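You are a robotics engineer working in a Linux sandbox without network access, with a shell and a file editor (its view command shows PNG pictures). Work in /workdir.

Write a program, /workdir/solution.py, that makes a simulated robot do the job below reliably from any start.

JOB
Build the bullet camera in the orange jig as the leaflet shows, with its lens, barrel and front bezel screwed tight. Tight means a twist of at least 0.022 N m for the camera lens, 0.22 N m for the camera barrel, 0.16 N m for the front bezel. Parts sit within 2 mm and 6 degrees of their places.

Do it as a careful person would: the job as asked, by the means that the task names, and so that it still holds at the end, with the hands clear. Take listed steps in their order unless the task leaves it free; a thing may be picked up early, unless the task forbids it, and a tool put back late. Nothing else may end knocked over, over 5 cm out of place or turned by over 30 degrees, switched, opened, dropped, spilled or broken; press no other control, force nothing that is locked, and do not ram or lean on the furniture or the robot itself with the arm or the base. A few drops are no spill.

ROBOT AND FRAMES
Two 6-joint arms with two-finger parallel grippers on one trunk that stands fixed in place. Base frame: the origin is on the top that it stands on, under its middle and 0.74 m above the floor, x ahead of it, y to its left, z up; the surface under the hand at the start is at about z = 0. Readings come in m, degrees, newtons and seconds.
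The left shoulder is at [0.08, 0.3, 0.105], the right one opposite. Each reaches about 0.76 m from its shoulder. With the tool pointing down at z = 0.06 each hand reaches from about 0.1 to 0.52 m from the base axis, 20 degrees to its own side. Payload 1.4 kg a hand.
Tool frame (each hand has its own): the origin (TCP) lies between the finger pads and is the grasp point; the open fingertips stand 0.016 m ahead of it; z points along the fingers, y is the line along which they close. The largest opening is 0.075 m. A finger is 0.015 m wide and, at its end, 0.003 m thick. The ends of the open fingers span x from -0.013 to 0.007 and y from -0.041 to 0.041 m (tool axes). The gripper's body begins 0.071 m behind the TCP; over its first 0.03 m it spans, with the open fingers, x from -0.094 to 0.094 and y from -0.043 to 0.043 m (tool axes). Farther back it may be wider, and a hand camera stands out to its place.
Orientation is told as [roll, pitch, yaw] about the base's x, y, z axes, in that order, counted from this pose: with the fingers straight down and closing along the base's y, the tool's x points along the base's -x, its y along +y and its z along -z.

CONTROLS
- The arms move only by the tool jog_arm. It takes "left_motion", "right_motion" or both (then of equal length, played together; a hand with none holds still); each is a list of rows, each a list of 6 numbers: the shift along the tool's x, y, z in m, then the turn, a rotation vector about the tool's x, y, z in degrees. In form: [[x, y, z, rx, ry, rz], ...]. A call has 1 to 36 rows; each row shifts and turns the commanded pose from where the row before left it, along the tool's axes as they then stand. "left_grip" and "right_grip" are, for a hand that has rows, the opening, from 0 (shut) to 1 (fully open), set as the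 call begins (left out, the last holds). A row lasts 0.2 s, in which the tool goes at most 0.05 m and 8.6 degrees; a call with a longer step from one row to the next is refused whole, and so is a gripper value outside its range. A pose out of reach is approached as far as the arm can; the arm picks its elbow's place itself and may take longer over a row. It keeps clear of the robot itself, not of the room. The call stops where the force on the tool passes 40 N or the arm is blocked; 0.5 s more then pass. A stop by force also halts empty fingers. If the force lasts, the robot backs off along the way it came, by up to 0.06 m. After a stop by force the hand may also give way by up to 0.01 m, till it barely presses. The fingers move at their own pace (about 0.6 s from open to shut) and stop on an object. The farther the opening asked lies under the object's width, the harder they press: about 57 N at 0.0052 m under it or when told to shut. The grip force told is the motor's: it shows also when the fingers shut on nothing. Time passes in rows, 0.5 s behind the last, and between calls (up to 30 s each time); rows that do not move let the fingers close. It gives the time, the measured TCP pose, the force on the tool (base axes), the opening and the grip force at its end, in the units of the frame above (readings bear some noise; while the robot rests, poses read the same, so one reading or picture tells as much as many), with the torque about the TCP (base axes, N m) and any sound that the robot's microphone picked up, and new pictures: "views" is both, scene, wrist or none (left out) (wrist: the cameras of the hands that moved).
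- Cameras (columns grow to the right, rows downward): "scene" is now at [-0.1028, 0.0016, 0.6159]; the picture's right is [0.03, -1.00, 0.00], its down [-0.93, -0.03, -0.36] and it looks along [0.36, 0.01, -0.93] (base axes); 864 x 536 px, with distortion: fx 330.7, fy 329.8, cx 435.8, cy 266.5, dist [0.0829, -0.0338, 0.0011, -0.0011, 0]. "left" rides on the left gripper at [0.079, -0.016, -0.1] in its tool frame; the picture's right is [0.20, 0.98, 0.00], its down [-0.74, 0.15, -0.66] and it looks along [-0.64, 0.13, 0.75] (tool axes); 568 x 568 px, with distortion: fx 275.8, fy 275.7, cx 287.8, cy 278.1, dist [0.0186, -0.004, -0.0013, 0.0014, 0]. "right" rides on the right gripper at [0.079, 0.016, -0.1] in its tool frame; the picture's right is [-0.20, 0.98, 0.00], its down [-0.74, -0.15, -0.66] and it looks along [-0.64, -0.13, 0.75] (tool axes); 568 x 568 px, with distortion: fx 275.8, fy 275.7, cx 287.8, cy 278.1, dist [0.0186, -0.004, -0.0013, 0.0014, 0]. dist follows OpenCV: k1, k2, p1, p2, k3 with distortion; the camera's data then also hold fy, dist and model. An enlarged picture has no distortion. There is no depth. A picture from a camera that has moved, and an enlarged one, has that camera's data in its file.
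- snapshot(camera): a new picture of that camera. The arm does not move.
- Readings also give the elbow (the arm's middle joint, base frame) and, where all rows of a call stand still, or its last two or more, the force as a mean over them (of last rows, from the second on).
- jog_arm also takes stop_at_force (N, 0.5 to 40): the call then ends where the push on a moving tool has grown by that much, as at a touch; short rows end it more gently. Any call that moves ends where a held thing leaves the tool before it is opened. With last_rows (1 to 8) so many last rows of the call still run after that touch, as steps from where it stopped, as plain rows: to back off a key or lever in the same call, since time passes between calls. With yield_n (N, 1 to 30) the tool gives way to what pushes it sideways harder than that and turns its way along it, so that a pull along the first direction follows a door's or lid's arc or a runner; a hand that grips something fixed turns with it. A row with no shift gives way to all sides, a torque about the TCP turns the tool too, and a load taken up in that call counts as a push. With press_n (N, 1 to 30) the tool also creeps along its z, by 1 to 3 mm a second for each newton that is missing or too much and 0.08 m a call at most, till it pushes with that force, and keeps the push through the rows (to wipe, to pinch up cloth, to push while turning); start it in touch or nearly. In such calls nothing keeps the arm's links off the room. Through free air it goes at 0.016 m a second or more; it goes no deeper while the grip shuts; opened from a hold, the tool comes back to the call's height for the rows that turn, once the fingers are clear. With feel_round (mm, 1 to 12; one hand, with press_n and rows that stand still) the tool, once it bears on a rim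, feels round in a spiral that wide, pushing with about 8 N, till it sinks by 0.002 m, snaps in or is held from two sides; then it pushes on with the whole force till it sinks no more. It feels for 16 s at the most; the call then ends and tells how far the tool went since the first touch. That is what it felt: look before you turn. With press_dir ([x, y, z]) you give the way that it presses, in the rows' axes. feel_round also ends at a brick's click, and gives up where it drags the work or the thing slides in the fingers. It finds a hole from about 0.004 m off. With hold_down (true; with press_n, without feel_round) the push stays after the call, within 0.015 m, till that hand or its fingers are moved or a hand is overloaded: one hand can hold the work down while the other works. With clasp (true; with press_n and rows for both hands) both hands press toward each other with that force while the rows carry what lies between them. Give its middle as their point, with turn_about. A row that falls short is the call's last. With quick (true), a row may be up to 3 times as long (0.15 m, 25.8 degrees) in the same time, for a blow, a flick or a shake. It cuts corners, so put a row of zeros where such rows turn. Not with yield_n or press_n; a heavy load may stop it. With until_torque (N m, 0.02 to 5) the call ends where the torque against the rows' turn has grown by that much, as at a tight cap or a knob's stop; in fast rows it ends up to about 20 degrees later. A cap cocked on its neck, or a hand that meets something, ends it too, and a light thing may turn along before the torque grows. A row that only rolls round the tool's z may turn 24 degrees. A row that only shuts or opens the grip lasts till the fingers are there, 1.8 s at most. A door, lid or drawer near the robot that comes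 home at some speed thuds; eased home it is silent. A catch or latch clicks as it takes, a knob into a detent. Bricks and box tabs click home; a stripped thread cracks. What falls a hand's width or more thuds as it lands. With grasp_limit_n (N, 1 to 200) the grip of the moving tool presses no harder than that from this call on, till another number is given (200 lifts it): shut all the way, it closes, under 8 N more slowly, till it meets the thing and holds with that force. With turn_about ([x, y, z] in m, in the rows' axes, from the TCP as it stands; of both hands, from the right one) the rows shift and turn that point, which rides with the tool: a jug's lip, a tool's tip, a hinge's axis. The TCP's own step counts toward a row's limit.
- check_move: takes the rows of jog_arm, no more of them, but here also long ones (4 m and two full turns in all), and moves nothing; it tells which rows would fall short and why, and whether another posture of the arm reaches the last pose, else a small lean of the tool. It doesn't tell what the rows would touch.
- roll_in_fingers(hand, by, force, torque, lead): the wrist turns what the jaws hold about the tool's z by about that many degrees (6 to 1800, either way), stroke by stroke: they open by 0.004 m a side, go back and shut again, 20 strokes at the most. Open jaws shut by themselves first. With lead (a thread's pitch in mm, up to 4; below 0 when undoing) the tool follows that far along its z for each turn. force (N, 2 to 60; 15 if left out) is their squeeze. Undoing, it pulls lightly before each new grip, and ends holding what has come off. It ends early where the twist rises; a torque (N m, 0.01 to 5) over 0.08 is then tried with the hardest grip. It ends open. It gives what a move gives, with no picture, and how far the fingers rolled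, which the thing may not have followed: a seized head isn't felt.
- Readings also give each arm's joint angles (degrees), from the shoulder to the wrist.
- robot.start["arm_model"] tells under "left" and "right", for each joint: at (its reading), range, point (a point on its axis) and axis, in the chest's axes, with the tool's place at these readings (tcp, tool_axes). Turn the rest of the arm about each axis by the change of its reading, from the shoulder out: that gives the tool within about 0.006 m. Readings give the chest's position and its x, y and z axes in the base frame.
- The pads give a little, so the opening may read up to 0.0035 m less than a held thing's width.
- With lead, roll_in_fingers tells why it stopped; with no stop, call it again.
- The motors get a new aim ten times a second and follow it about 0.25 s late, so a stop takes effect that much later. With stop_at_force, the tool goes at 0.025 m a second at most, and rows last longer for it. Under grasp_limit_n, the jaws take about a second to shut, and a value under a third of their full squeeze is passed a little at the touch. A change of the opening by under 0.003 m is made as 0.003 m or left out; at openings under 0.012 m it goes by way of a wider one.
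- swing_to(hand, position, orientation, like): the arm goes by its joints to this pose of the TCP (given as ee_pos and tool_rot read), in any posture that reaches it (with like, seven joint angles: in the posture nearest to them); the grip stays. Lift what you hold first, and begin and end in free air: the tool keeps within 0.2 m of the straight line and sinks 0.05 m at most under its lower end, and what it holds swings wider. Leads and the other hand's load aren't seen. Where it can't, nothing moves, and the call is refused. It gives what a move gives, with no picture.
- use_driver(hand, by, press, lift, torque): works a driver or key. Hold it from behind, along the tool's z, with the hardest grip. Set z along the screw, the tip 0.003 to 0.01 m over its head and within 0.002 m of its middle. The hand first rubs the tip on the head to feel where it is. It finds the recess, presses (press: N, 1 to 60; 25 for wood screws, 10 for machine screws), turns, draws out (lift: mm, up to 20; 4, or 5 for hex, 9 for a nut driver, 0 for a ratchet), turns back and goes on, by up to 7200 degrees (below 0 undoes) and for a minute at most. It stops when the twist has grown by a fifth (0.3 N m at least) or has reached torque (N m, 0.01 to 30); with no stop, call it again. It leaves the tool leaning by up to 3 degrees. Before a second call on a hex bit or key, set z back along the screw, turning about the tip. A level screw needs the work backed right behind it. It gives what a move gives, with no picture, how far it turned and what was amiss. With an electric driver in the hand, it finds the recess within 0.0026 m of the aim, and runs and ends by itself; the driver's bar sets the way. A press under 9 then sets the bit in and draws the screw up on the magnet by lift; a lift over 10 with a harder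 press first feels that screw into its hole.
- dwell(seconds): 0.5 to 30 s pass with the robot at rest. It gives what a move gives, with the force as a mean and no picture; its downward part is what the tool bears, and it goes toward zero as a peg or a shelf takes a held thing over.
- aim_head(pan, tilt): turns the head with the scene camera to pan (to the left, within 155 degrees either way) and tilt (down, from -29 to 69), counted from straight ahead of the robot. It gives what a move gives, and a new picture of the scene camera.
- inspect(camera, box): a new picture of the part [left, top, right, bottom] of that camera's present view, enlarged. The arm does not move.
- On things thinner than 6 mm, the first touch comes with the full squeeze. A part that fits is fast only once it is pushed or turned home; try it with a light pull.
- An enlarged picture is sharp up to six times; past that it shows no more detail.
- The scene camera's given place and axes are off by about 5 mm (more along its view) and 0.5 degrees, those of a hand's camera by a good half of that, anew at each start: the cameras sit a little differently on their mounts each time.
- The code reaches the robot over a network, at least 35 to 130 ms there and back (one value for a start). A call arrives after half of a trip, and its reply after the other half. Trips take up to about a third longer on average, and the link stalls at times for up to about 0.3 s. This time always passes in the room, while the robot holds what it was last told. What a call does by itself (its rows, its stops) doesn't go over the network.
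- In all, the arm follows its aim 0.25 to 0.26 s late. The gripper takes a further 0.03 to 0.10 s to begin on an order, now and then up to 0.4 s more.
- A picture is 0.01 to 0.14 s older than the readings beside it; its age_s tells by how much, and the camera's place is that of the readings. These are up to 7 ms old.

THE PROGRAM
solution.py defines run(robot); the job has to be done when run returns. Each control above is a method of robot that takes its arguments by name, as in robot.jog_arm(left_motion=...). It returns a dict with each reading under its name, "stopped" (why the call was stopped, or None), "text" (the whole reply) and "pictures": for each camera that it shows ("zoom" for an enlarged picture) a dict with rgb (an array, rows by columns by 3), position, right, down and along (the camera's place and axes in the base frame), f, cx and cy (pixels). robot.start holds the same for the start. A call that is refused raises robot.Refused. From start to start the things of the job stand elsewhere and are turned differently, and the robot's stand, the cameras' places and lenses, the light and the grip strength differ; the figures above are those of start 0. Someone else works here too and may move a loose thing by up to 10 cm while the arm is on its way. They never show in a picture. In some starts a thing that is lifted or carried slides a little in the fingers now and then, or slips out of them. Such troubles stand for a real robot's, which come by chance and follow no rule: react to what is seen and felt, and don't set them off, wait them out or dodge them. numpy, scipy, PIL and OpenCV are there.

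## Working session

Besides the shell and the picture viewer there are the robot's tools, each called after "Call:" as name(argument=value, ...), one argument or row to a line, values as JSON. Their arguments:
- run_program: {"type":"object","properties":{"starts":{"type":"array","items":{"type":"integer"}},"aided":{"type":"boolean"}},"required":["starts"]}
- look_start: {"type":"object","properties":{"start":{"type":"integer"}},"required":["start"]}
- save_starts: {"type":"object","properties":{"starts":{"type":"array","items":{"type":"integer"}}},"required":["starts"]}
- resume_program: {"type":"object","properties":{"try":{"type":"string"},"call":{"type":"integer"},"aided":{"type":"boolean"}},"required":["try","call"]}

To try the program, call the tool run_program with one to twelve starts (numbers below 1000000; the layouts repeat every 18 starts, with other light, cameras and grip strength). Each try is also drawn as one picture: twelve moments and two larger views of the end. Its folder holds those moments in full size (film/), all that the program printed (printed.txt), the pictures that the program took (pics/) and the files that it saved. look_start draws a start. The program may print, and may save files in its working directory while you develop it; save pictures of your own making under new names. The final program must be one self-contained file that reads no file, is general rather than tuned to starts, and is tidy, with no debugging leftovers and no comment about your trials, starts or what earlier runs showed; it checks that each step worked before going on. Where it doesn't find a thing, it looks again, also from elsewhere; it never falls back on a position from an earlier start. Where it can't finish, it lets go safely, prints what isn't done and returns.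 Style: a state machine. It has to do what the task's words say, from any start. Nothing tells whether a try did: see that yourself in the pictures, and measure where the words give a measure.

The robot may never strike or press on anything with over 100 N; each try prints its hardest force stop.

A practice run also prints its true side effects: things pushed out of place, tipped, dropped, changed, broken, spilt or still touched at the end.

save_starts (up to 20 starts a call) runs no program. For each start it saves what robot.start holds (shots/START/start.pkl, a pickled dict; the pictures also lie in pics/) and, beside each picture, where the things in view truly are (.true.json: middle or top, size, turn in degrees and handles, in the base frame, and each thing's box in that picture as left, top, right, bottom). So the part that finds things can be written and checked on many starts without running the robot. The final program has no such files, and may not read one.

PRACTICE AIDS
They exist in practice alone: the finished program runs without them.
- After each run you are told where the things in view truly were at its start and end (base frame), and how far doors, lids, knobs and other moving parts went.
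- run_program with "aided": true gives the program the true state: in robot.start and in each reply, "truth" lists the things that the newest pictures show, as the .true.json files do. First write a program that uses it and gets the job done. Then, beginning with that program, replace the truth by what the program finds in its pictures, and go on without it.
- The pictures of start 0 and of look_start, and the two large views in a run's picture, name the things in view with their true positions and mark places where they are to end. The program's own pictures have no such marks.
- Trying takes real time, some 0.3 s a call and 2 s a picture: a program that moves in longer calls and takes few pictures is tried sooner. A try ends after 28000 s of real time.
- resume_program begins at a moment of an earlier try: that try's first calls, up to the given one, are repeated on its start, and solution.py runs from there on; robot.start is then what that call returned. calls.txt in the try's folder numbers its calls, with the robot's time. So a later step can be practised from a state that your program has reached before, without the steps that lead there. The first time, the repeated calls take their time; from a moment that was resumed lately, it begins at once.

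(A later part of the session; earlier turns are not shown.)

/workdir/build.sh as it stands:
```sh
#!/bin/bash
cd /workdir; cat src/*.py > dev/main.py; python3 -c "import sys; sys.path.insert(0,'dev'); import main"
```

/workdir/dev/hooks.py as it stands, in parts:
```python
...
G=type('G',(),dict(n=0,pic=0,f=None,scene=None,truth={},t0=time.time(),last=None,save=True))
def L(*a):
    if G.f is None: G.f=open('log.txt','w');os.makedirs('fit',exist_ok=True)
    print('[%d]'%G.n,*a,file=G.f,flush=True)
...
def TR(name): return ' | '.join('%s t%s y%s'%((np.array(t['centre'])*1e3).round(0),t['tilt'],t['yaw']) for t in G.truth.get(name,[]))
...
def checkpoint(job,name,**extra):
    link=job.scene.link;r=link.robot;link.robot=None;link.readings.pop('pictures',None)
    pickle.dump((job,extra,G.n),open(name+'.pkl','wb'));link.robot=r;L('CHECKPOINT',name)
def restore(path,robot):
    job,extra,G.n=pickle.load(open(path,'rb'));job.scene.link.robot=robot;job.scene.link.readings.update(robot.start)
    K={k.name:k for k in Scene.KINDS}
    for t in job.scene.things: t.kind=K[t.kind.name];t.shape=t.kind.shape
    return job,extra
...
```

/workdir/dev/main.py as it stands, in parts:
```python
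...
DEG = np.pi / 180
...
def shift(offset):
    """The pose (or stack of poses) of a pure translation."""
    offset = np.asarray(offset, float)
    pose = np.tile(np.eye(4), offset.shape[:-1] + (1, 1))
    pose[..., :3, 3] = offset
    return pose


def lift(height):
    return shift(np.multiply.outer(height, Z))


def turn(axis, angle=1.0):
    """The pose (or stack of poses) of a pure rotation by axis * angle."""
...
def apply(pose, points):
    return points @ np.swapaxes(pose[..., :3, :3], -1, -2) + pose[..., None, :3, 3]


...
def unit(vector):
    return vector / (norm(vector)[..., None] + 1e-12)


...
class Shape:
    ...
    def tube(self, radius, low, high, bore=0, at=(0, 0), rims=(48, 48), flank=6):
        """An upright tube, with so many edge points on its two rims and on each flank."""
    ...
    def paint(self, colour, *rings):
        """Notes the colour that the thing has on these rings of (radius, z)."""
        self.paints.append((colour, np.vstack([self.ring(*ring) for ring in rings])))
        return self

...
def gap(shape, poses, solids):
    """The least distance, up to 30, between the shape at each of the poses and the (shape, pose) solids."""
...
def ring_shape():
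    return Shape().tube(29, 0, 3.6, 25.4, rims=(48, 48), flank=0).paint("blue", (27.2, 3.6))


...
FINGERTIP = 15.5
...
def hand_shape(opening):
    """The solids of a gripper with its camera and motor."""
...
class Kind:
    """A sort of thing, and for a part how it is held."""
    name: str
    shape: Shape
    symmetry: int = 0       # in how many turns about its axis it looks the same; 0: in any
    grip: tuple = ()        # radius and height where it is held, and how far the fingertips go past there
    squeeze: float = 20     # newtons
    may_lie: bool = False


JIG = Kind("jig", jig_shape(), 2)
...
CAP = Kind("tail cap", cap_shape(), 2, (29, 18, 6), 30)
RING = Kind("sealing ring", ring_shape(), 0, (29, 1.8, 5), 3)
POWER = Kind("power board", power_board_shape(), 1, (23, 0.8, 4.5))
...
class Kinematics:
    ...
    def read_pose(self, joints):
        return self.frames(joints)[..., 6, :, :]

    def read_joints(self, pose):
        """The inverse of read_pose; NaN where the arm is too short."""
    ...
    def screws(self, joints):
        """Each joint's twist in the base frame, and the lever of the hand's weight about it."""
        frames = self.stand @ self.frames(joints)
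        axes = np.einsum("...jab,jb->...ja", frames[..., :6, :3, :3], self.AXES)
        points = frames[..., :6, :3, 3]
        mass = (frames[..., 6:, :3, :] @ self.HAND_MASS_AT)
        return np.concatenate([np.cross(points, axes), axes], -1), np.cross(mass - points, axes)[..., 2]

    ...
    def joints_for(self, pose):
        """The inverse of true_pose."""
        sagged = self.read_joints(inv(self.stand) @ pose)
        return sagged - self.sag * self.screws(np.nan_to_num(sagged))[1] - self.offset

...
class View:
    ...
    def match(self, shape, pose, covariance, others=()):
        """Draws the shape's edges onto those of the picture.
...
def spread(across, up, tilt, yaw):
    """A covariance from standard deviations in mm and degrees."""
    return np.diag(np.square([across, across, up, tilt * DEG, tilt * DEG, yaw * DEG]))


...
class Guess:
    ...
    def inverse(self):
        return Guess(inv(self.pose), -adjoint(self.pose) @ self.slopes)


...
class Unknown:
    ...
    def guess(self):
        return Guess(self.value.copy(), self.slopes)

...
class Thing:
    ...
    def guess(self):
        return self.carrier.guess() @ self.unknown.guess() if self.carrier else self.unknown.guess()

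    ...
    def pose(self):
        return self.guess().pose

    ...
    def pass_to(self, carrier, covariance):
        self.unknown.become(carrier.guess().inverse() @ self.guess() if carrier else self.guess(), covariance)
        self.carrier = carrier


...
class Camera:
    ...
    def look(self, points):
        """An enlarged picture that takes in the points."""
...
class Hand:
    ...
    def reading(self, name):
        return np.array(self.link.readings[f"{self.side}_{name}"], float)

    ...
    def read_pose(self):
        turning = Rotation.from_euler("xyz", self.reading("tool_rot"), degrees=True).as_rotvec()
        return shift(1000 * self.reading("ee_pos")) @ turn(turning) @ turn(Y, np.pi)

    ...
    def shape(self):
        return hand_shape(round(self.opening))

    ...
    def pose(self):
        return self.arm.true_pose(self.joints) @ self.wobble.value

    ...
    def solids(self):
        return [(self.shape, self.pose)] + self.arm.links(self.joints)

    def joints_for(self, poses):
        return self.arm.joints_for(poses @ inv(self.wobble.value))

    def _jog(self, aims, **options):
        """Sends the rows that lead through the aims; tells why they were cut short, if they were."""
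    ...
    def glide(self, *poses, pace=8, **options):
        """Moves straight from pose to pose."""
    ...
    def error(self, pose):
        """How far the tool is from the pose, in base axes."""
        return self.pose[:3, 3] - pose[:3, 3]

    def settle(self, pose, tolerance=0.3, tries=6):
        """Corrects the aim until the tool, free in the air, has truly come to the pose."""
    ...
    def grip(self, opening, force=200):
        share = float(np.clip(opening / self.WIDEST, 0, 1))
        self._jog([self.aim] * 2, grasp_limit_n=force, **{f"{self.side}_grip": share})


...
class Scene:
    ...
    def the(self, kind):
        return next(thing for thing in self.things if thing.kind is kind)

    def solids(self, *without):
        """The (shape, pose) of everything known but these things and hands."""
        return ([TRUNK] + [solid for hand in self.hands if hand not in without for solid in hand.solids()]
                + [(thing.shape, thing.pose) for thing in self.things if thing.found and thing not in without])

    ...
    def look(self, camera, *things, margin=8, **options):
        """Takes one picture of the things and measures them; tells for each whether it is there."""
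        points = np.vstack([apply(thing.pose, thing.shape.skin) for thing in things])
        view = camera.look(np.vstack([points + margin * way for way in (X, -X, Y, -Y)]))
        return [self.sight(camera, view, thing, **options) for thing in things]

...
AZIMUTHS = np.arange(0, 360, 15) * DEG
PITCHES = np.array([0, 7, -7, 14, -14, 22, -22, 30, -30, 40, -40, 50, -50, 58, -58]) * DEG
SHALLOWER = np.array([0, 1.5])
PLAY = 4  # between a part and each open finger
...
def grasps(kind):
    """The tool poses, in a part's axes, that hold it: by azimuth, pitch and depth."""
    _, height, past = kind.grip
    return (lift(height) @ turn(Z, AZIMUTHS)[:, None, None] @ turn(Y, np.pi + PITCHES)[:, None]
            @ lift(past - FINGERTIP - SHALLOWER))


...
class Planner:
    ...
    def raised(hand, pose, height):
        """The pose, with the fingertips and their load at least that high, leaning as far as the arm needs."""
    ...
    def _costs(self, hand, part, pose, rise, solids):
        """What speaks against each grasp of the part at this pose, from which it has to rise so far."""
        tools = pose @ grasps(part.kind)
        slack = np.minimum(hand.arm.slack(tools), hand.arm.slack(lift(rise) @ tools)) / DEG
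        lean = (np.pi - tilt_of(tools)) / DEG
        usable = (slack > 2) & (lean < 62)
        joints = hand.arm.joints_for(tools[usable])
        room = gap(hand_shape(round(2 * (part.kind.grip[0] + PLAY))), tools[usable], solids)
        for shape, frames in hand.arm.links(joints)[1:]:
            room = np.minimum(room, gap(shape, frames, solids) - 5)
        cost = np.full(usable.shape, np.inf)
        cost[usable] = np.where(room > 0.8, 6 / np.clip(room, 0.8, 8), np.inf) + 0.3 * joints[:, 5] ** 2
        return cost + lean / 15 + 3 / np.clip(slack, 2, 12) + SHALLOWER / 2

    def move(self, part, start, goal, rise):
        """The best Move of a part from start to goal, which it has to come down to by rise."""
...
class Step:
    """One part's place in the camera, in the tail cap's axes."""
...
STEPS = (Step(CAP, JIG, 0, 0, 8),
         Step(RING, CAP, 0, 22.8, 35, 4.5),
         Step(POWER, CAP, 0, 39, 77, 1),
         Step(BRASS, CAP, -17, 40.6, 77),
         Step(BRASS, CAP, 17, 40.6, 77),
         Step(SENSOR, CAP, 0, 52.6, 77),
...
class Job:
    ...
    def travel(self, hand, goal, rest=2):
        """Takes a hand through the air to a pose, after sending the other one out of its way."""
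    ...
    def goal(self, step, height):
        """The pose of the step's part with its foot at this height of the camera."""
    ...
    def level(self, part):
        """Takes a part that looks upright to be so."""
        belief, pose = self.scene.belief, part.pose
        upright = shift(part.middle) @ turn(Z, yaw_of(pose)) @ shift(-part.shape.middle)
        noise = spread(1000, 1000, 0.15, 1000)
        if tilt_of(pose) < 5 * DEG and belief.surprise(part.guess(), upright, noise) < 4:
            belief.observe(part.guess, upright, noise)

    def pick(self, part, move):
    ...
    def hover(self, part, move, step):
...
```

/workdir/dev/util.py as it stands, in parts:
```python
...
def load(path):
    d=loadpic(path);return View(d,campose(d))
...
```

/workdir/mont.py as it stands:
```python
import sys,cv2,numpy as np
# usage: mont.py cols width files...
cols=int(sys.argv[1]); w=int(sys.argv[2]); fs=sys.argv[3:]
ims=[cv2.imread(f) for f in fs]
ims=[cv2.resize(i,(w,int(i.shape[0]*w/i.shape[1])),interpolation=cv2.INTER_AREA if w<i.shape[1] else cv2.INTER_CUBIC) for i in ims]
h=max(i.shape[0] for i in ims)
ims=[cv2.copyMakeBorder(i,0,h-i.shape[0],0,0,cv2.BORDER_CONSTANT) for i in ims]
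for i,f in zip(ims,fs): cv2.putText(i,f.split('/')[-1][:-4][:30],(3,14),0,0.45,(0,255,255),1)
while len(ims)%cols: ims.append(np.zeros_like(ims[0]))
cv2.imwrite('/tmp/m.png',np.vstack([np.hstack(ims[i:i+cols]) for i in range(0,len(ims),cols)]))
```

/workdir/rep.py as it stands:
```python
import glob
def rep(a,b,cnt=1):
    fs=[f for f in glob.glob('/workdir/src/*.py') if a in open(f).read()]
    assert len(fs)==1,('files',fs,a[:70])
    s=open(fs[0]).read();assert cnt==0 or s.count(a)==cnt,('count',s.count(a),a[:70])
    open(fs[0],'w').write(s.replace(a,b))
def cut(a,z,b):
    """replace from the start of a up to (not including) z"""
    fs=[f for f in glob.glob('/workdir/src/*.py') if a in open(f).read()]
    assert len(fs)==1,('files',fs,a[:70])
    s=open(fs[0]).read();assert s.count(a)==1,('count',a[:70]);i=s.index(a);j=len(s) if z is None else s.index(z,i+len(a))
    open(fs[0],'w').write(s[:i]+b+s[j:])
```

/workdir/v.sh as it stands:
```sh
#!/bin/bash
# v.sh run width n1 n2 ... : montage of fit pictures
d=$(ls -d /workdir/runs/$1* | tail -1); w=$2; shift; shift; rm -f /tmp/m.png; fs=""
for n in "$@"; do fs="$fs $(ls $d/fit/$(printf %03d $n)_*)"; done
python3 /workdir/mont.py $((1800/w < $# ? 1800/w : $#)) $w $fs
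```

View /tmp/m.png

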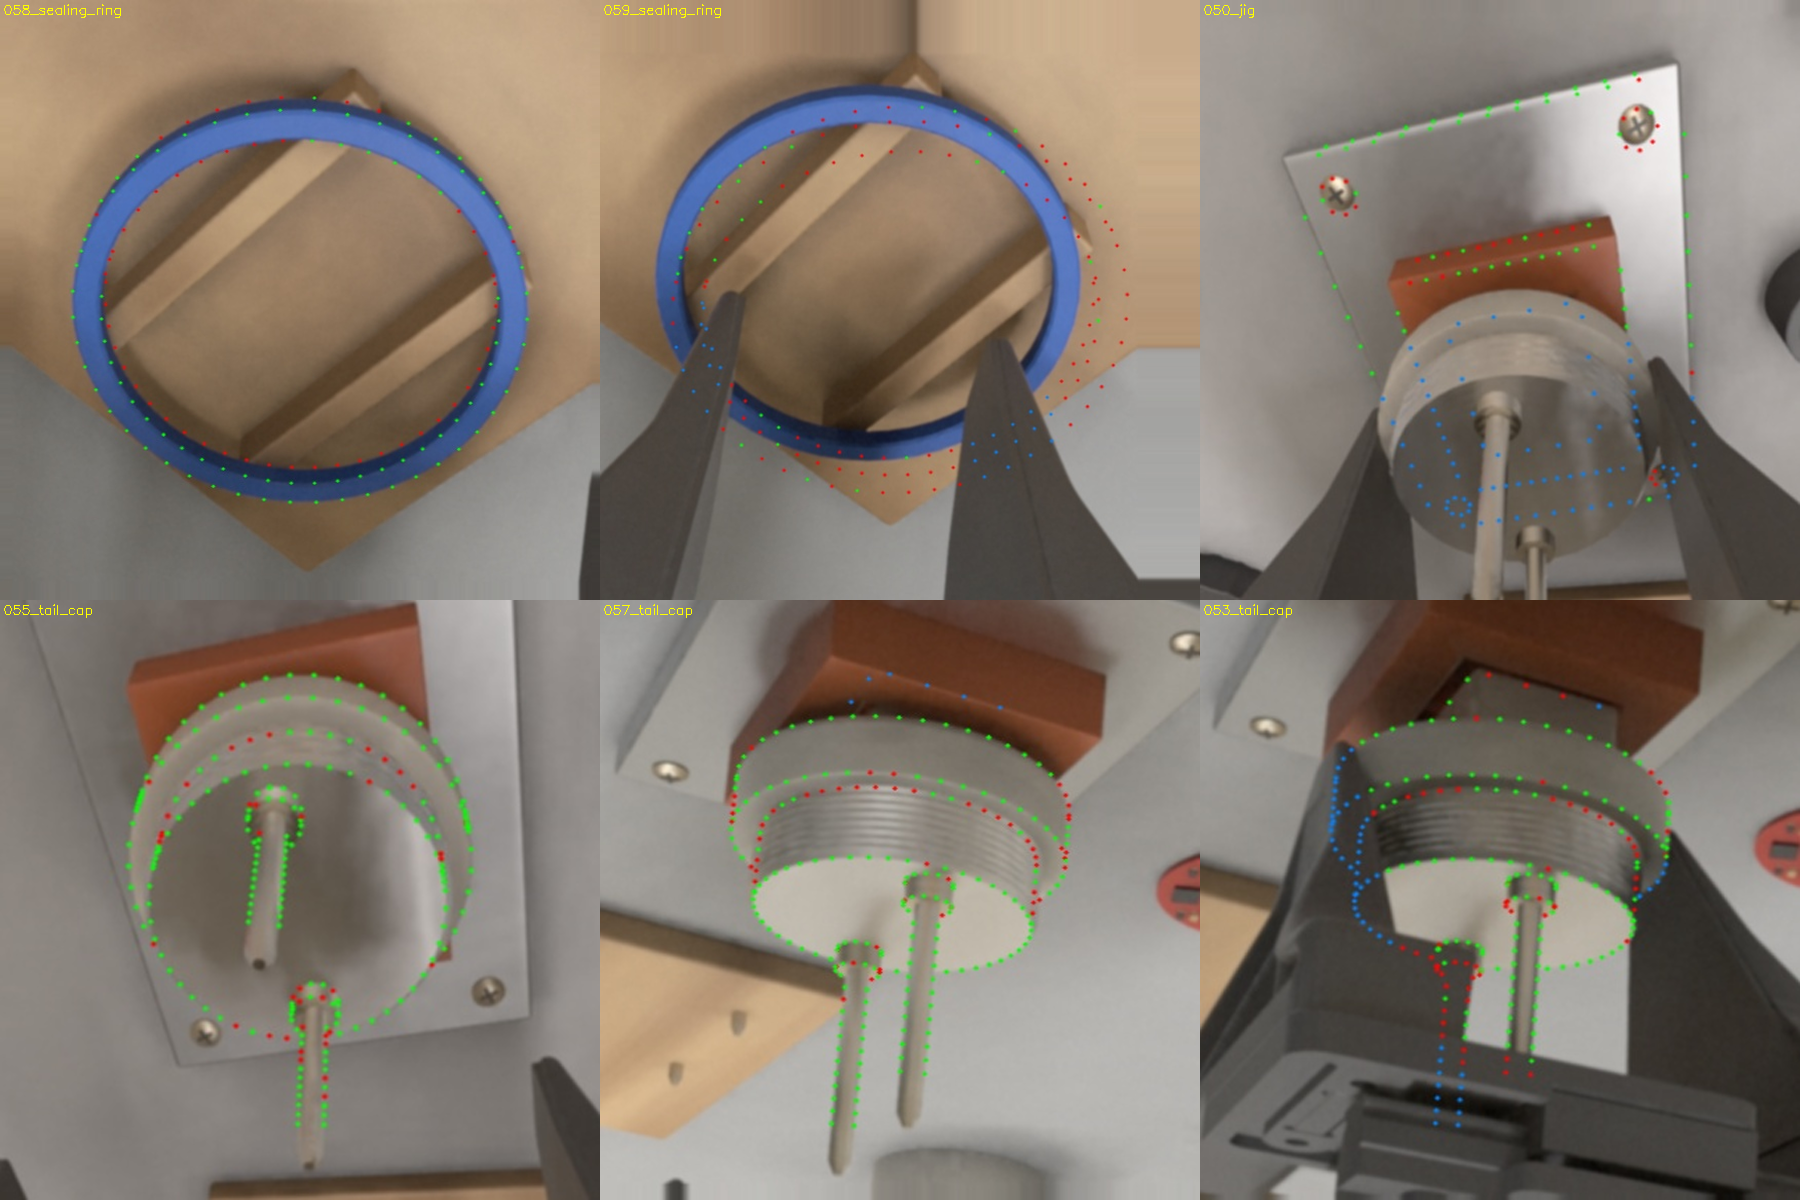

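```bash
cd /workdir && python3 - <<'E'
from rep import *
rep("""        room = gap(hand_shape(round(2 * (part.kind.grip[0] + PLAY))), tools[usable], solids)
""","""        room = np.minimum(*(gap(hand_shape(round(2 * (part.kind.grip[0] + play))), tools[usable], solids)
                            for play in (PLAY, -1)))
""")
rep("tube(29, 0, 3.6, 25.4, rims=(48, 48), flank=0).paint(\"blue\", (27.2, 3.6))","tube(29, 0, 3, 25.2, rims=(48, 48), flank=0).paint(\"blue\", (27.1, 3))")
rep("(29, 1.8, 5), 3)","(29, 1.5, 4.5), 3)")
E
./build.sh; cat >> dev/hooks.py <<'E'
def snap(j,cam,pts,name,m=6):
    pts=np.atleast_2d(pts);v=cam.look(np.vstack([pts+m*w for w in(X,-X,Y,-Y)]));G.pic+=1
    cv2.imwrite('fit/%03d_%s.jpg'%(G.pic,name),(255*(np.clip(v.image[...,::-1],0,255)/255)**.7).astype(np.uint8));L('snap',name,'#%d'%G.pic)
E
cat > solution.py <<'E'
import sys; sys.path.insert(0,'/workdir/dev')
from hooks import *
def run(robot):
    j,_=restore('/workdir/runs/014_start10/s0.pkl',robot);s=j.scene
    st=STEPS[1];part=s.the(RING);m=j.planner.move(part,part.pose,j.goal(st,st.seat+st.drop),st.entry+6-st.seat);h=m.hand
    j.travel(h,j.planner.raised(h,part.pose@m.grasp,35));s.look(h.camera,part,margin=12,reach=10);j.level(part)
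    tool=part.pose@m.grasp;h.grip(66);h.glide(lift(8)@tool);h.settle(tool,.6,2);s.look(h.camera,part)
    for w in 57,54,51,66,55.5:
        h.grip(w);s.look(h.camera,part,least=2);L(TR('sealing ring'))
    part.pass_to(h,spread(.7,.4,1,1));h.load=part;h.glide(lift(22)@tool,pace=6,rest=1);s.look(h.camera,part,least=.3);L(TR('sealing ring'))
    checkpoint(j,'a')
E
```

```text
(no output)
```

Call:
resume_program(
  try="014_start10",
  call=89,
  aided=true,
)

```text
start 10: the program ran to its end; ended at 195 s after 21 calls; force stops 0; side effects: none; picture: runs/015_start10/film.png
truly, at the start (base frame, m): tail cap middle [0.389, -0.106, 0.039], turned -26.0 degrees; sealing ring middle [0.296, 0.307, 0.018], turned -96.0 degrees; power board middle [0.204, 0.228, 0.021], turned -96.0 degrees; sensor board middle [0.375, 0.039, 0.007], turned -68.0 degrees; diode ring middle [0.287, 0.219, 0.019], turned -96.0 degrees; lens hood middle [0.207, 0.08, 0.009], turned 81.0 degrees; brass spacer middle [0.111, -0.101, 0.006], turned 99.0 degrees; nylon spacer middle [0.214, 0.018, 0.007], turned -37.0 degrees; brass spacer middle [0.14, 0.084, 0.006], turned -100.0 degrees; nylon spacer middle [0.457, -0.108, 0.007], turned 22.0 degrees; camera lens middle [0.241, -0.179, 0.024], turned 87.0 degrees; camera barrel middle [0.407, -0.207, 0.033], turned 78.0 degrees; front bezel middle [0.413, 0.163, 0.007], turned -17.0 degrees; ribbed parts board middle [0.25, 0.268, 0.008], turned -96.0 degrees; leaflet middle [0.581, 0.139, 0.133], turned -88.0 degrees; peg board middle [0.268, -0.13, 0.008], turned -93.0 degrees
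truly, at the end (base frame, m): tail cap middle [0.278, 0.08, 0.049], turned 90.0 degrees; sealing ring middle [0.298, 0.307, 0.018], turned -85.0 degrees; power board middle [0.204, 0.228, 0.021], turned -96.0 degrees; sensor board middle [0.375, 0.039, 0.007], turned -68.0 degrees; diode ring middle [0.287, 0.219, 0.019], turned -96.0 degrees; lens hood middle [0.207, 0.08, 0.009], turned 81.0 degrees; brass spacer middle [0.111, -0.101, 0.006], turned 99.0 degrees; nylon spacer middle [0.214, 0.018, 0.007], turned -37.0 degrees; brass spacer middle [0.14, 0.084, 0.006], turned -100.0 degrees; nylon spacer middle [0.457, -0.108, 0.007], turned 22.0 degrees; camera lens middle [0.241, -0.179, 0.024], turned 87.0 degrees; camera barrel middle [0.407, -0.207, 0.033], turned 78.0 degrees; front bezel middle [0.413, 0.163, 0.007], turned -17.0 degrees; ribbed parts board middle [0.25, 0.268, 0.008], turned -96.0 degrees; output plug middle [0.31, 0.492, 0.019], turned -90.0 degrees; output plug middle [0.31, 0.534, 0.019], turned -90.0 degrees
```

```bash
cd /workdir && cat > lg.sh <<'E'
#!/bin/bash
# lg.sh [run] : log of the last (or given) run
d=$(ls -d /workdir/runs/$1* | tail -1); cut -c1-${2:-200} $d/log.txt | sed "s/'grasp_limit_n'/lim/; s/'left_grip'/g/; s/'right_grip'/g/"
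E
chmod +x lg.sh; ./lg.sh; ./v.sh 015 600 1 3 4 5 7 8
```

```text
[89] plan sealing ring 7.0 7.9s ('left', 'lean 0', '[  5.   6. 122.  51.   0. -11.]', '[-45.  19.  99.  61.   1.  -2.]')
[90]  jog r 27  F [0.7, -2.6, 2.6] [-0.04, 0.05, 0.0] w65.8 0.0 t 175.4  
[91]  jog l 18  F [1.4, -0.3, 0.8] [-0.02, 0.02, -0.01] w75.0 0.0 t 179.7  
[92]   see l sealing ring True s0.61 v1.00 m3.2 [-2.4  1.1 -7.6] [299.  306.1  16.9] t0.6 y-0.0 #1
[93]  jog l 2 {lim: 200, g: 0.88} F [0.2, 1.1, 0.6] [0.0, 0.04, -0.03] w66.0 0.0 t 181.1  
[94]  jog l 2  F [-1.7, 0.4, 0.1] [0.0, 0.05, 0.01] w66.0 0.0 t 182.1  
[95]  jog l 2  F [0.6, 0.8, 0.9] [-0.03, -0.01, -0.01] w66.0 0.0 t 183.1  
[96]  jog l 2  F [-1.6, 0.1, -0.5] [-0.01, 0.01, -0.01] w66.0 0.1 t 184.1  
[97]  jog l 2  F [-2.2, -0.8, 0.3] [0.01, 0.01, -0.03] w66.0 0.0 t 185.2  
[97]  settled 3 [ 0.64  0.4  -0.17]
[98]   see l sealing ring True s0.62 v1.00 m3.2 [ 1.   0.5 -0.4] [298.8 306.2  17.1] t0.1 y-0.0 #2
[99]  jog l 2 {lim: 200, g: 0.76} F [-0.5, -0.2, 0.7] [0.01, -0.01, -0.01] w57.0 0.2 t 186.7  
[100]   see l sealing ring False s0.59 v0.95 m6.2 [-1.  -0.2 -0.2] [298.8 306.2  17.1] t0.1 y-0.0 #3
[100] [297. 306.  18.] t0 y-96.0
[101]  jog l 2 {lim: 200, g: 0.72} F [0.0, 0.1, 0.5] [-0.01, 0.01, -0.01] w53.2 0.0 t 188.4  
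[102]   see l sealing ring False s0.40 v0.89 m16.9 [-2.6 -0.6 -0.9] [298.8 306.2  17.1] t0.1 y-0.0 #4
[102] [296. 306.  18.] t0 y-96.0
[103]  jog l 2 {lim: 200, g: 0.68} F [0.2, -0.8, 0.5] [0.01, -0.03, -0.02] w50.5 1.6 t 189.9  
[104]   see l sealing ring False s0.34 v0.79 m20.3 [-3.4 -0.6  1.7] [298.8 306.2  17.1] t0.1 y-0.0 #5
[104] [296. 306.  18.] t0 y-96.0
[105]  jog l 2 {lim: 200, g: 0.88} F [0.7, 0.3, 0.5] [-0.03, 0.0, 0.01] w66.3 0.0 t 191.4  
[106]   see l sealing ring False s0.61 v1.00 m6.0 [-0.9 -0.2  0.1] [298.8 306.2  17.1] t0.1 y-0.0 #6
[106] [297. 306.  18.] t0 y-96.0
[107]  jog l 2 {lim: 200, g: 0.74} F [-0.6, 0.9, 0.9] [-0.01, -0.02, 0.0] w55.5 0.1 t 192.9  
[108]   see l sealing ring False s0.59 v0.87 m7.1 [-1.  -0.6  2.6] [298.8 306.2  17.1] t0.1 y-0.0 #7
[108] [297. 306.  18.] t0 y-96.0
[109]  jog l 5  F [0.0, 0.1, -1.9] [0.01, -0.04, -0.03] w55.3 0.1 t 194.8  
[110]   see l sealing ring False s0.18 v0.96 m7.5 [ 1.4 -4.4 -1.3] [299.2 306.6  38.5] t0.1 y0.1 #8
[110] [298. 307.  18.] t0 y-85.0
[110] CHECKPOINT a
```

View /tmp/m.png

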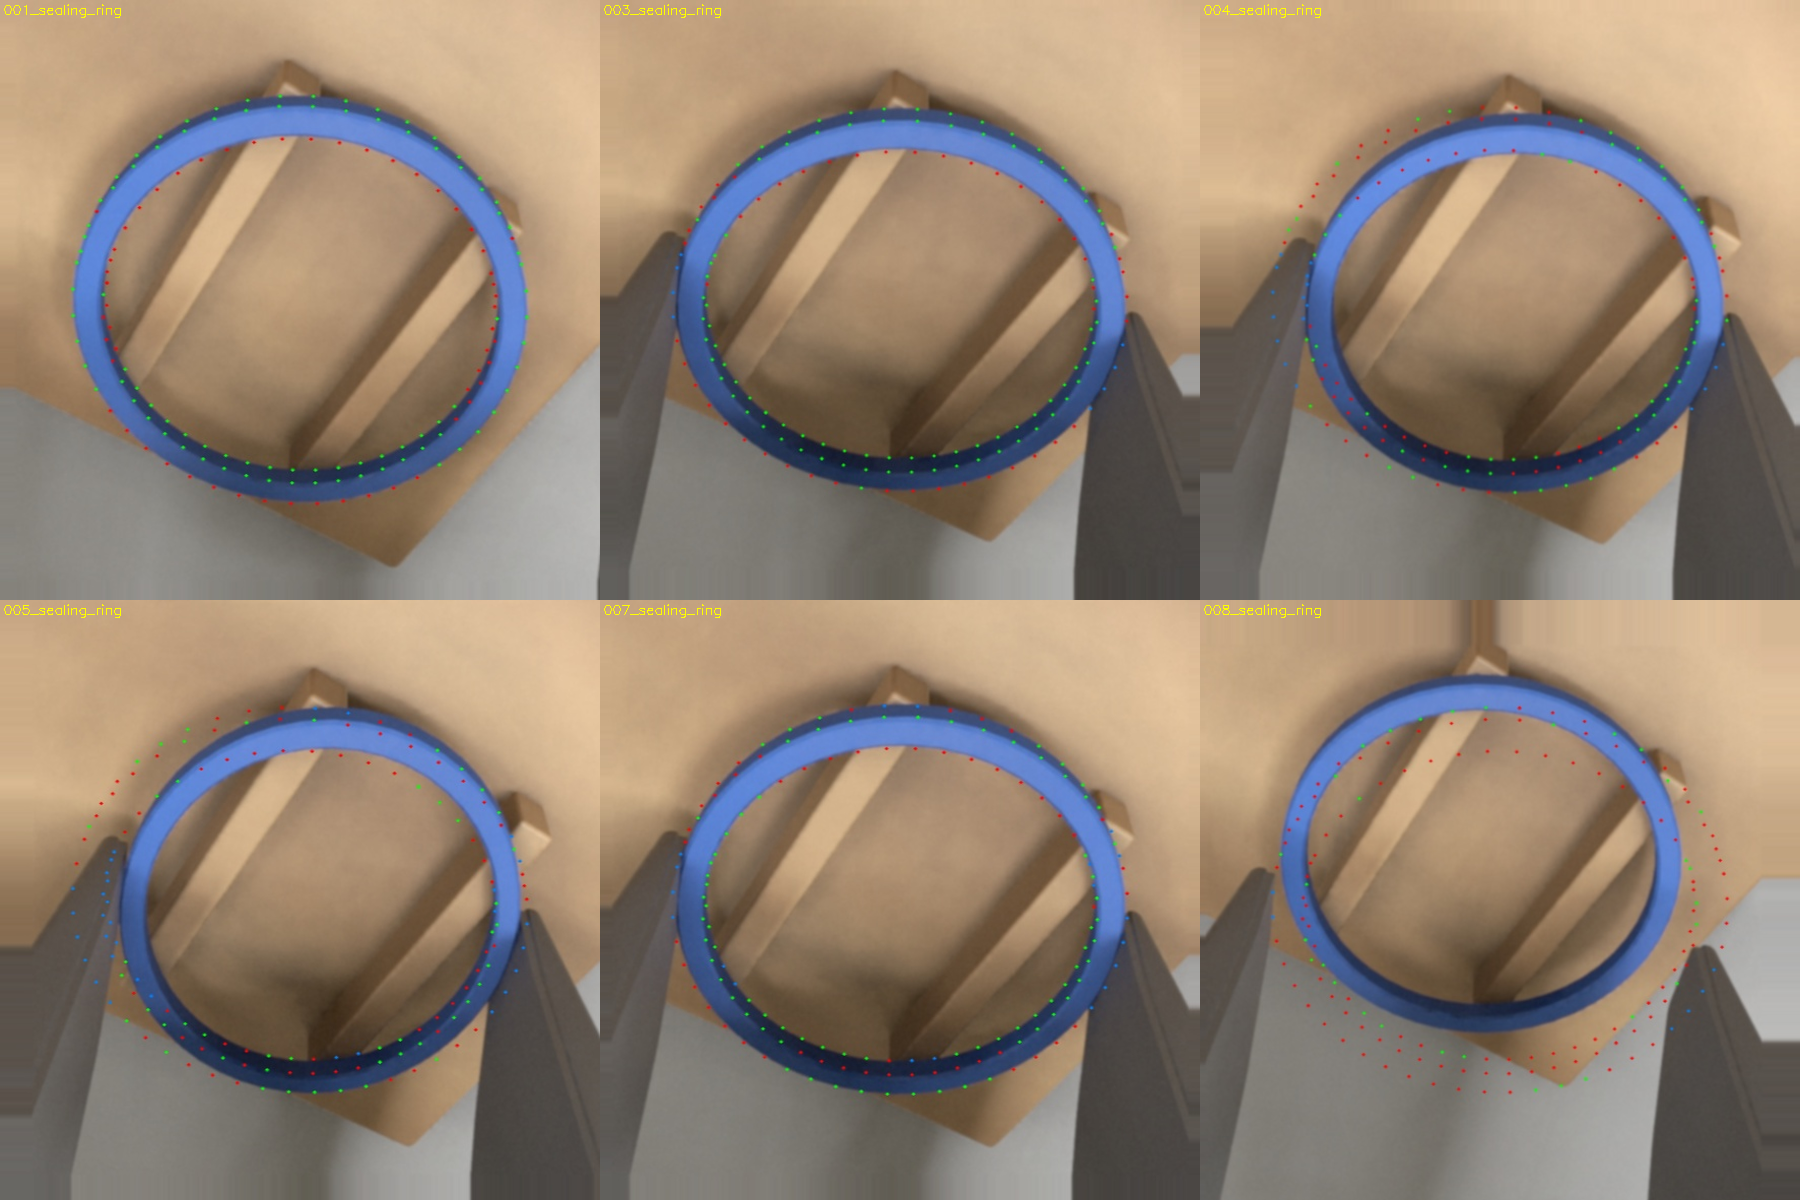

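```bash
cd /workdir && python3 - <<'E'
import json,glob
seen={}
for f in glob.glob('shots/*/pics/*.true.json')+glob.glob('shots/*/*.true.json'):
    d=json.load(open(f))
    for t in (d if isinstance(d,list) else d.get('things',[])):
        if t.get('tilt',0)==0: seen.setdefault(t['name'],t)
for k,t in seen.items(): print(k,t['size'],t.get('foot_top_z'),t.get('handles',''))
E
python3 - <<'E'
from rep import *
rep("""    squeeze: float = 20     # newtons
    may_lie: bool = False
""","""    squeeze: float = 20     # newtons
    may_lie: bool = False
    wall: float = 0         # the radius of its wall, if it is held by that
""")
rep("(29, 1.5, 4.5), 3)","(2, 1.5, 2.2), 15, wall=26.8)")
rep("""    return (lift(height) @ turn(Z, AZIMUTHS)[:, None, None] @ turn(Y, np.pi + PITCHES)[:, None]
            @ lift(past - FINGERTIP - SHALLOWER))""","""    return (turn(Z, AZIMUTHS)[:, None, None] @ shift([0, kind.wall, height]) @ turn(Y, np.pi + PITCHES)[:, None]
            @ lift(past - FINGERTIP - SHALLOWER))""")
rep("Step(RING, CAP, 0, 22.8, 35, 4.5)","Step(RING, CAP, 0, 22.8, 35, 14)")
E
./build.sh
cat > solution.py <<'E'
import sys; sys.path.insert(0,'/workdir/dev')
from hooks import *
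def run(robot):
    j,_=restore('/workdir/runs/014_start10/s0.pkl',robot);s=j.scene
    h=s.hands[1];cap=s.the(CAP);T0=h.pose.copy();G.save=False
    for d in [0*X,X,2*X,X,0*X,-X,-2*X,0*X,2*Y,Y,0*X,-2*Y,0*X,2*Z,0*Z,-2*Z,0*Z]:
        h.glide(shift(d*1.5)@T0,rest=2)
        v=h.camera.look(apply(cap.pose,cap.shape.skin*1.1));g=h.camera.guess().inverse()@cap.guess()
        f=v.match(cap.shape,g.pose,spread(2,2,.01,.01),s.solids(cap))
        L('cmd',d*1.5,'read',h.error(T0),'true-read',cap.pose[:3,3]-(v.pose@f.pose)[:3,3],'dq',(h.joints-h.joints_for(T0))/DEG,'%.2f'%f.score)
    G.save=True
    st=STEPS[1];part=s.the(RING);m=j.planner.move(part,part.pose,j.goal(st,st.seat+st.drop),50);h=m.hand
    j.pick(part,m);L(TR('sealing ring'));checkpoint(j,'a')
    j.hover(part,m,st);L(TR('sealing ring'));checkpoint(j,'b')
E
```

```text
tail cap [0.058, 0.058, 0.077] [0.0, 0.077] 
sealing ring [0.058, 0.058, 0.004] [0.016, 0.02] 
power board [0.046, 0.046, 0.011] [0.016, 0.027] 
diode ring [0.046, 0.046, 0.006] [0.016, 0.022] 
lens hood [0.025, 0.025, 0.017] [0.0, 0.017] 
brass spacer [0.01, 0.01, 0.012] [0.0, 0.012] 
nylon spacer [0.01, 0.01, 0.014] [0.0, 0.014] 
camera lens [0.017, 0.017, 0.03] [0.009, 0.039] 
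camera barrel [0.058, 0.058, 0.065] [0.0, 0.065] 
front bezel [0.06, 0.06, 0.014] [0.0, 0.014] 
output plug [0.016, 0.012, 0.023] [0.007, 0.03] 
blue relay [0.028, 0.028, 0.036] [0.0, 0.036] 
ribbed parts board [0.17, 0.16, 0.016] [0.0, 0.016] 
orange fuse [0.005, 0.019, 0.019] [0.007, 0.026] 
leaflet [0.42, 0.193, 0.265] [0.0, 0.265] 
peg board [0.15, 0.09, 0.015] [0.0, 0.015] 
sensor board [0.046, 0.046, 0.014] [0.0, 0.014] 
white stock carton [0.14, 0.08, 0.08] [0.0, 0.08] 
purple fuse [0.005, 0.019, 0.019] [0.007, 0.026] 
```

Call:
resume_program(
  try="014_start10",
  call=89,
  aided=true,
)

```text
start 10: the program crashed; ended at 202 s after 37 calls; force stops 0; side effects: none; picture: runs/016_start10/film.png
truly, at the start (base frame, m): tail cap middle [0.389, -0.106, 0.039], turned -26.0 degrees; sealing ring middle [0.296, 0.307, 0.018], turned -96.0 degrees; power board middle [0.204, 0.228, 0.021], turned -96.0 degrees; sensor board middle [0.375, 0.039, 0.007], turned -68.0 degrees; diode ring middle [0.287, 0.219, 0.019], turned -96.0 degrees; lens hood middle [0.207, 0.08, 0.009], turned 81.0 degrees; brass spacer middle [0.111, -0.101, 0.006], turned 99.0 degrees; nylon spacer middle [0.214, 0.018, 0.007], turned -37.0 degrees; brass spacer middle [0.14, 0.084, 0.006], turned -100.0 degrees; nylon spacer middle [0.457, -0.108, 0.007], turned 22.0 degrees; camera lens middle [0.241, -0.179, 0.024], turned 87.0 degrees; camera barrel middle [0.407, -0.207, 0.033], turned 78.0 degrees; front bezel middle [0.413, 0.163, 0.007], turned -17.0 degrees; ribbed parts board middle [0.25, 0.268, 0.008], turned -96.0 degrees; leaflet middle [0.581, 0.139, 0.133], turned -88.0 degrees; peg board middle [0.268, -0.13, 0.008], turned -93.0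 degrees
truly, at the end (base frame, m): tail cap middle [0.278, 0.08, 0.049], turned 90.0 degrees; sealing ring middle [0.296, 0.307, 0.018], turned -96.0 degrees; power board middle [0.204, 0.228, 0.021], turned -96.0 degrees; sensor board middle [0.375, 0.039, 0.007], turned -68.0 degrees; diode ring middle [0.287, 0.219, 0.019], turned -96.0 degrees; lens hood middle [0.207, 0.08, 0.009], turned 81.0 degrees; brass spacer middle [0.111, -0.101, 0.006], turned 99.0 degrees; nylon spacer middle [0.214, 0.018, 0.007], turned -37.0 degrees; brass spacer middle [0.14, 0.084, 0.006], turned -100.0 degrees; nylon spacer middle [0.457, -0.108, 0.007], turned 22.0 degrees; camera lens middle [0.241, -0.179, 0.024], turned 87.0 degrees; camera barrel middle [0.407, -0.207, 0.033], turned 78.0 degrees; front bezel middle [0.413, 0.163, 0.007], turned -17.0 degrees; ribbed parts board middle [0.25, 0.268, 0.008], turned -96.0 degrees; output plug middle [0.31, 0.492, 0.019], turned -90.0 degrees; fuse stand middle [0.278, 0.555, 0.008], turned -90.0 degrees
Traceback (most recent call last):
  File "solution.py", line 13, in run
    j.pick(part,m);L(TR('sealing ring'));checkpoint(j,'a')
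    ~~~~~~^^^^^^^^
  File "/workdir/dev/main.py", line 1412, in pick
    raise Setback(f"the {part.kind.name} is not where it was")
main.Setback: the sealing ring is not where it was
```

```bash
cd /workdir && ./lg.sh | awk 'NR>34 || !/jog/'; ./v.sh 016 600 1 2 4 6 8
```

```text
[91] cmd [0. 0. 0.] read [-0.23 -0.39  1.49] true-read [ 0.09  0.48 -0.8 ] dq [-0.01 -0.16 -0.08  0.15 -0.05 -0.  ] 0.66
[93] cmd [1.5 0.  0. ] read [0.46 0.01 1.94] true-read [-0.22  1.   -0.35] dq [-0.06 -0.03 -0.41  0.22  0.01  0.06] 0.69
[95] cmd [3. 0. 0.] read [2.49 0.13 1.96] true-read [-1.55  1.77 -0.58] dq [-0.3   0.63 -1.59  0.85 -0.08 -0.19] 0.65
[97] cmd [1.5 0.  0. ] read [0.74 0.22 1.49] true-read [-0.2   1.05 -0.57] dq [-0.07  0.41 -1.09  0.66 -0.01 -0.07] 0.69
[99] cmd [0. 0. 0.] read [-0.65 -0.67  0.78] true-read [ 0.29  0.57 -0.94] dq [ 0.04  0.11 -0.37  0.48  0.01  0.03] 0.67
[101] cmd [-1.5 -0.  -0. ] read [-1.73 -0.77 -0.09] true-read [ 0.16  0.39 -0.96] dq [ 0.13 -0.18  0.34  0.1  -0.08  0.02] 0.65
[103] cmd [-3. -0. -0.] read [-3.7  -0.98  0.14] true-read [ 0.18  0.62 -1.13] dq [ 0.35 -0.54  0.92 -0.11 -0.03  0.33] 0.68
[105] cmd [0. 0. 0.] read [-0.79  0.22  1.39] true-read [-1.54  1.57 -0.52] dq [ 0.07 -0.16 -0.05  0.04 -0.05  0.18] 0.67
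[107] cmd [0. 3. 0.] read [-0.73  3.07  0.76] true-read [-0.5   1.08 -0.53] dq [ 0.24  1.07 -2.09  0.94  0.01  0.24] 0.71
[109] cmd [0.  1.5 0. ] read [-1.39  0.33  0.31] true-read [-1.11  1.1  -0.71] dq [ 0.15  0.42 -0.82  0.66 -0.04  0.23] 0.65
[111] cmd [0. 0. 0.] read [-1.42 -0.84  0.83] true-read [-1.44  1.48 -0.81] dq [ 0.09  0.01 -0.21  0.46 -0.05  0.17] 0.70
[113] cmd [-0. -3. -0.] read [-1.1  -3.47  0.38] true-read [-1.67  1.58 -1.1 ] dq [-0.1  -1.    1.68 -0.42 -0.06  0.09] 0.69
[115] cmd [0. 0. 0.] read [-1.06 -0.53  1.53] true-read [-0.59  0.95 -0.53] dq [ 0.08 -0.37  0.29 -0.02 -0.02  0.09] 0.69
[117] cmd [0. 0. 3.] read [-0.69 -0.04  4.11] true-read [-0.57  1.16 -0.47] dq [ 0.06  0.25 -1.42  1.07 -0.02  0.07] 0.70
[119] cmd [0. 0. 0.] read [-0.69 -0.51  0.29] true-read [-0.81  1.22 -1.02] dq [ 0.04 -0.07  0.07  0.13 -0.03  0.03] 0.66
[121] cmd [-0. -0. -3.] read [-0.9  -1.48 -2.83] true-read [-1.1   1.12 -1.19] dq [-0.   -0.62  1.77 -0.9  -0.06  0.08] 0.65
[123] cmd [0. 0. 0.] read [-0.83 -0.7   0.85] true-read [-0.87  0.9  -0.54] dq [ 0.05 -0.5   0.67 -0.28 -0.02  0.05] 0.68
[123] plan sealing ring 7.2 6.6s ('left', 'lean 0', '[  8.   6. 121.  52.   0.   7.]', '[-41.  19.  97.  64.   1.   3.]')
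[124]  jog r 27  F [1.4, -3.3, 2.7] [0.02, 0.06, -0.04] w65.8 0.0 t 198.0  
[125]  jog l 16  F [-0.5, -0.1, 0.8] [-0.07, 0.0, -0.03] w75.0 0.0 t 201.9  
[126]   see l sealing ring False s0.51 v0.78 m5.6 [-3.1  0.9  1. ] [301.9 308.9  11.8] t0.5 y-0.0 #1ls: cannot access '/workdir/runs/016_start10/fit/002_*': No such file or directory
ls: cannot access '/workdir/runs/016_start10/fit/004_*': No such file or directory
ls: cannot access '/workdir/runs/016_start10/fit/006_*': No such file or directory
ls: cannot access '/workdir/runs/016_start10/fit/008_*': No such file or directory
```

```bash
cd /workdir && cat > solution.py <<'E'
import sys; sys.path.insert(0,'/workdir/dev')
from hooks import *
def run(robot):
    j,_=restore('/workdir/runs/014_start10/s0.pkl',robot);s=j.scene
    h=s.hands[1];cap=s.the(CAP);G.save=False;D=[]
    q0=h.arm.read_joints(h.aim)
    for k,st in enumerate([.1,.12,.15,.3,.3,.5]):
        for n in [5,4,3,2,1,0,-1,-2,-4,-3,-2,-1,0,1,2,4,0]:
            q=q0.copy();q[k]+=n*st*DEG
            h._jog([h.arm.read_pose(q)]*2)
            v=h.camera.look(apply(cap.pose,cap.shape.skin*1.15));g=h.camera.guess().inverse()@cap.guess()
            f=v.match(cap.shape,g.pose,spread(2,2,.01,.01),s.solids(cap))
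            D.append(dict(k=k,n=n,aim=h.arm.read_joints(h.aim),read=h.joints,fit=f.pose,pred=g.pose,cam=v.pose,F=h.reading('ft_force'),M=h.reading('wrist_torque'),ja=h.reading('joint angles'),screws=h.arm.screws(h.joints),pose=h.read_pose))
    pickle.dump(D,open('D.pkl','wb'))
E
```

```text
(no output)
```

Call:
resume_program(
  try="014_start10",
  call=89,
)

```text
start 10: the program ran to its end; ended at 285 s after 204 calls; force stops 0; side effects: none; picture: runs/017_start10/film.png
truly, at the start (base frame, m): tail cap middle [0.389, -0.106, 0.039], turned -26.0 degrees; sealing ring middle [0.296, 0.307, 0.018], turned -96.0 degrees; power board middle [0.204, 0.228, 0.021], turned -96.0 degrees; sensor board middle [0.375, 0.039, 0.007], turned -68.0 degrees; diode ring middle [0.287, 0.219, 0.019], turned -96.0 degrees; lens hood middle [0.207, 0.08, 0.009], turned 81.0 degrees; brass spacer middle [0.111, -0.101, 0.006], turned 99.0 degrees; nylon spacer middle [0.214, 0.018, 0.007], turned -37.0 degrees; brass spacer middle [0.14, 0.084, 0.006], turned -100.0 degrees; nylon spacer middle [0.457, -0.108, 0.007], turned 22.0 degrees; camera lens middle [0.241, -0.179, 0.024], turned 87.0 degrees; camera barrel middle [0.407, -0.207, 0.033], turned 78.0 degrees; front bezel middle [0.413, 0.163, 0.007], turned -17.0 degrees; ribbed parts board middle [0.25, 0.268, 0.008], turned -96.0 degrees; leaflet middle [0.581, 0.139, 0.133], turned -88.0 degrees; peg board middle [0.268, -0.13, 0.008], turned -93.0 degrees
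truly, at the end (base frame, m): tail cap middle [0.278, 0.08, 0.049], turned 90.0 degrees; sealing ring middle [0.296, 0.307, 0.018], turned -96.0 degrees; power board middle [0.204, 0.228, 0.021], turned -96.0 degrees; sensor board middle [0.375, 0.039, 0.007], turned -68.0 degrees; diode ring middle [0.287, 0.219, 0.019], turned -96.0 degrees; lens hood middle [0.207, 0.08, 0.009], turned 81.0 degrees; brass spacer middle [0.111, -0.101, 0.006], turned 99.0 degrees; nylon spacer middle [0.214, 0.018, 0.007], turned -37.0 degrees; brass spacer middle [0.14, 0.084, 0.006], turned -100.0 degrees; nylon spacer middle [0.457, -0.108, 0.007], turned 22.0 degrees; camera lens middle [0.241, -0.179, 0.024], turned 87.0 degrees; camera barrel middle [0.407, -0.207, 0.033], turned 78.0 degrees; front bezel middle [0.413, 0.163, 0.007], turned -17.0 degrees; ribbed parts board middle [0.25, 0.268, 0.008], turned -96.0 degrees; peg board middle [0.268, -0.13, 0.008], turned -93.0 degrees; orange fuse middle [0.246, 0.492, 0.017], turned -90.0 degrees
```

```bash
cd /workdir && cat > dev/lash.py <<'E'
from util import *
D=pickle.load(open(glob.glob('/workdir/runs/%s*/D.pkl'%sys.argv[1])[0],'rb'))
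for k in range(6):
    E=[d for d in D if d['k']==k];q0=E[-1]['aim'];rows=[]
    for d in E:
        p=apply(d['cam']@d['pred'],np.array([0,0,35.]))[0];m=apply(d['cam']@d['fit'],np.array([0,0,35.]))[0]
        S=d['screws'][0][k];v=S[:3]+np.cross(S[3:],p);r=unit(p-d['cam'][:3,3]);v=v-r*(v@r)
        t=d['pose'][:3,3];tau=(S[:3]+np.cross(S[3:],t))@d['F']/1e3+S[3:]@d['M']
        rows.append([(d['aim']-q0)[k]/DEG,(d['read']-d['aim'])[k]/DEG,(p-m)@v/(v@v)/DEG,tau])
    rows=np.array(rows).T;print('J',k+1,'lever',round(E[0]['screws'][1][k]))
    for n,r in zip(['aim','read-aim','true-read','tau'],rows): print('%9s'%n,' '.join('%5.2f'%x for x in r))
E
python3 dev/lash.py 017
```

```text
J 1 lever 3
      aim  0.49  0.39  0.31  0.20  0.10  0.00 -0.10 -0.20 -0.40 -0.30 -0.20 -0.10  0.00  0.10  0.20  0.41  0.00
 read-aim -0.03  0.02  0.06  0.12  0.13  0.10  0.13  0.06  0.10  0.13  0.07  0.04 -0.02 -0.04 -0.10 -0.10  0.04
true-read  0.03  0.11  0.18  0.22  0.27  0.30  0.31  0.30  0.29  0.16  0.12  0.04  0.00 -0.04 -0.02  0.01  0.25
      tau -0.03  0.01  0.26 -0.20  0.06  0.35 -0.27  0.27  0.01  0.40  0.42 -0.01  0.10  0.22 -0.17 -0.67  0.38
J 2 lever 443
      aim  0.59  0.47  0.35  0.26  0.10 -0.01 -0.13 -0.25 -0.48 -0.36 -0.25 -0.13 -0.01  0.11  0.21  0.48  0.00
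 read-aim -0.77 -0.49 -0.15  0.16 -0.34 -0.40 -0.26  0.02  0.15  0.16  0.10  0.06 -0.21 -0.27 -0.49 -0.11 -0.35
true-read -0.04 -0.13 -0.12  0.04 -0.18 -0.09 -0.06 -0.10 -0.12 -0.15 -0.19 -0.12 -0.08  0.02 -0.14 -0.10 -0.00
      tau  0.44  0.82  0.69 -1.08  0.93 -0.29  0.38 -0.10  0.37  0.08  1.67 -0.10 -0.29 -0.50  0.55 -0.80 -0.80
J 3 lever 260
      aim  0.73  0.68  0.50  0.34  0.17  0.04 -0.15 -0.29 -0.52 -0.41 -0.30 -0.15  0.04  0.16  0.34  0.67  0.00
 read-aim  0.96  0.55  0.10  0.17 -1.16 -1.13 -1.32 -0.54 -0.43  0.67  0.56  0.53  1.66  1.71  1.02  0.32  0.68
true-read  0.01 -0.04 -0.07 -0.05 -0.03 -0.05 -0.10  0.08  0.06  0.09 -0.04 -0.04  0.05 -0.02 -0.06 -0.04 -0.06
      tau -1.48  0.37  1.10  0.00 -0.45 -0.07  2.45 -2.69 -2.04 -2.79 -0.93  1.72 -2.55 -0.03  1.01 -0.45  0.36
J 4 lever 14
      aim  1.48  1.20  0.89  0.59  0.31  0.01 -0.31 -0.62 -1.21 -0.89 -0.63 -0.32 -0.00  0.29  0.57  1.18  0.00
 read-aim -0.01  0.32 -0.37  0.44 -0.27  0.22 -0.52 -0.13  0.07 -0.57 -0.65 -1.16 -0.85 -0.61 -0.40 -0.58 -0.65
true-read -0.01 -0.01 -0.06 -0.03 -0.04  0.01  0.00 -0.06 -0.10 -0.20  0.00 -0.16 -0.10 -0.03 -0.04 -0.01  0.04
      tau -1.12  1.01  2.05 -0.19 -1.03 -0.92 -1.50  1.00  2.00  2.23 -0.09  2.32  1.14  0.81  0.96 -0.34 -1.24
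J 5 lever -8
      aim  1.50  1.20  0.90  0.60  0.30 -0.00 -0.30 -0.60 -1.20 -0.90 -0.60 -0.30 -0.00  0.30  0.60  1.20  0.00
 read-aim  0.17  0.38  0.35  0.65  0.36  0.50  0.34  0.41  0.43  0.18  0.09  0.16 -0.16  0.09  0.10  0.25  0.42
true-read  0.05  0.08 -0.08  0.17 -0.05  0.01  0.10  0.05  0.06 -0.10  0.06 -0.03 -0.29 -0.08 -0.11  0.13  0.11
      tau -0.01  0.13  0.03  0.10 -0.05  0.01 -0.03 -0.08  0.13  0.14 -0.03  0.04 -0.01  0.02 -0.10  0.18  0.08
J 6 lever 1
      aim  2.50  1.99  1.49  0.99  0.49  0.00 -0.50 -1.00 -2.00 -1.50 -1.00 -0.50  0.00  0.49  0.99  2.00  0.00
 read-aim  0.13  0.17  0.09  0.39  0.25  0.35  0.22 -0.11  0.15  0.08 -0.05 -0.23 -0.13 -0.22 -0.12 -0.12  0.27
true-read -0.34  0.12  0.94  0.31  0.80  0.70  0.80  0.73  0.54  0.27  0.42  0.24  0.50  0.27  0.16 -0.29  1.01
      tau -0.01  0.01  0.04  0.00 -0.01  0.03  0.02  0.02  0.04 -0.03  0.02  0.00 -0.05 -0.07 -0.07  0.00  0.02
```

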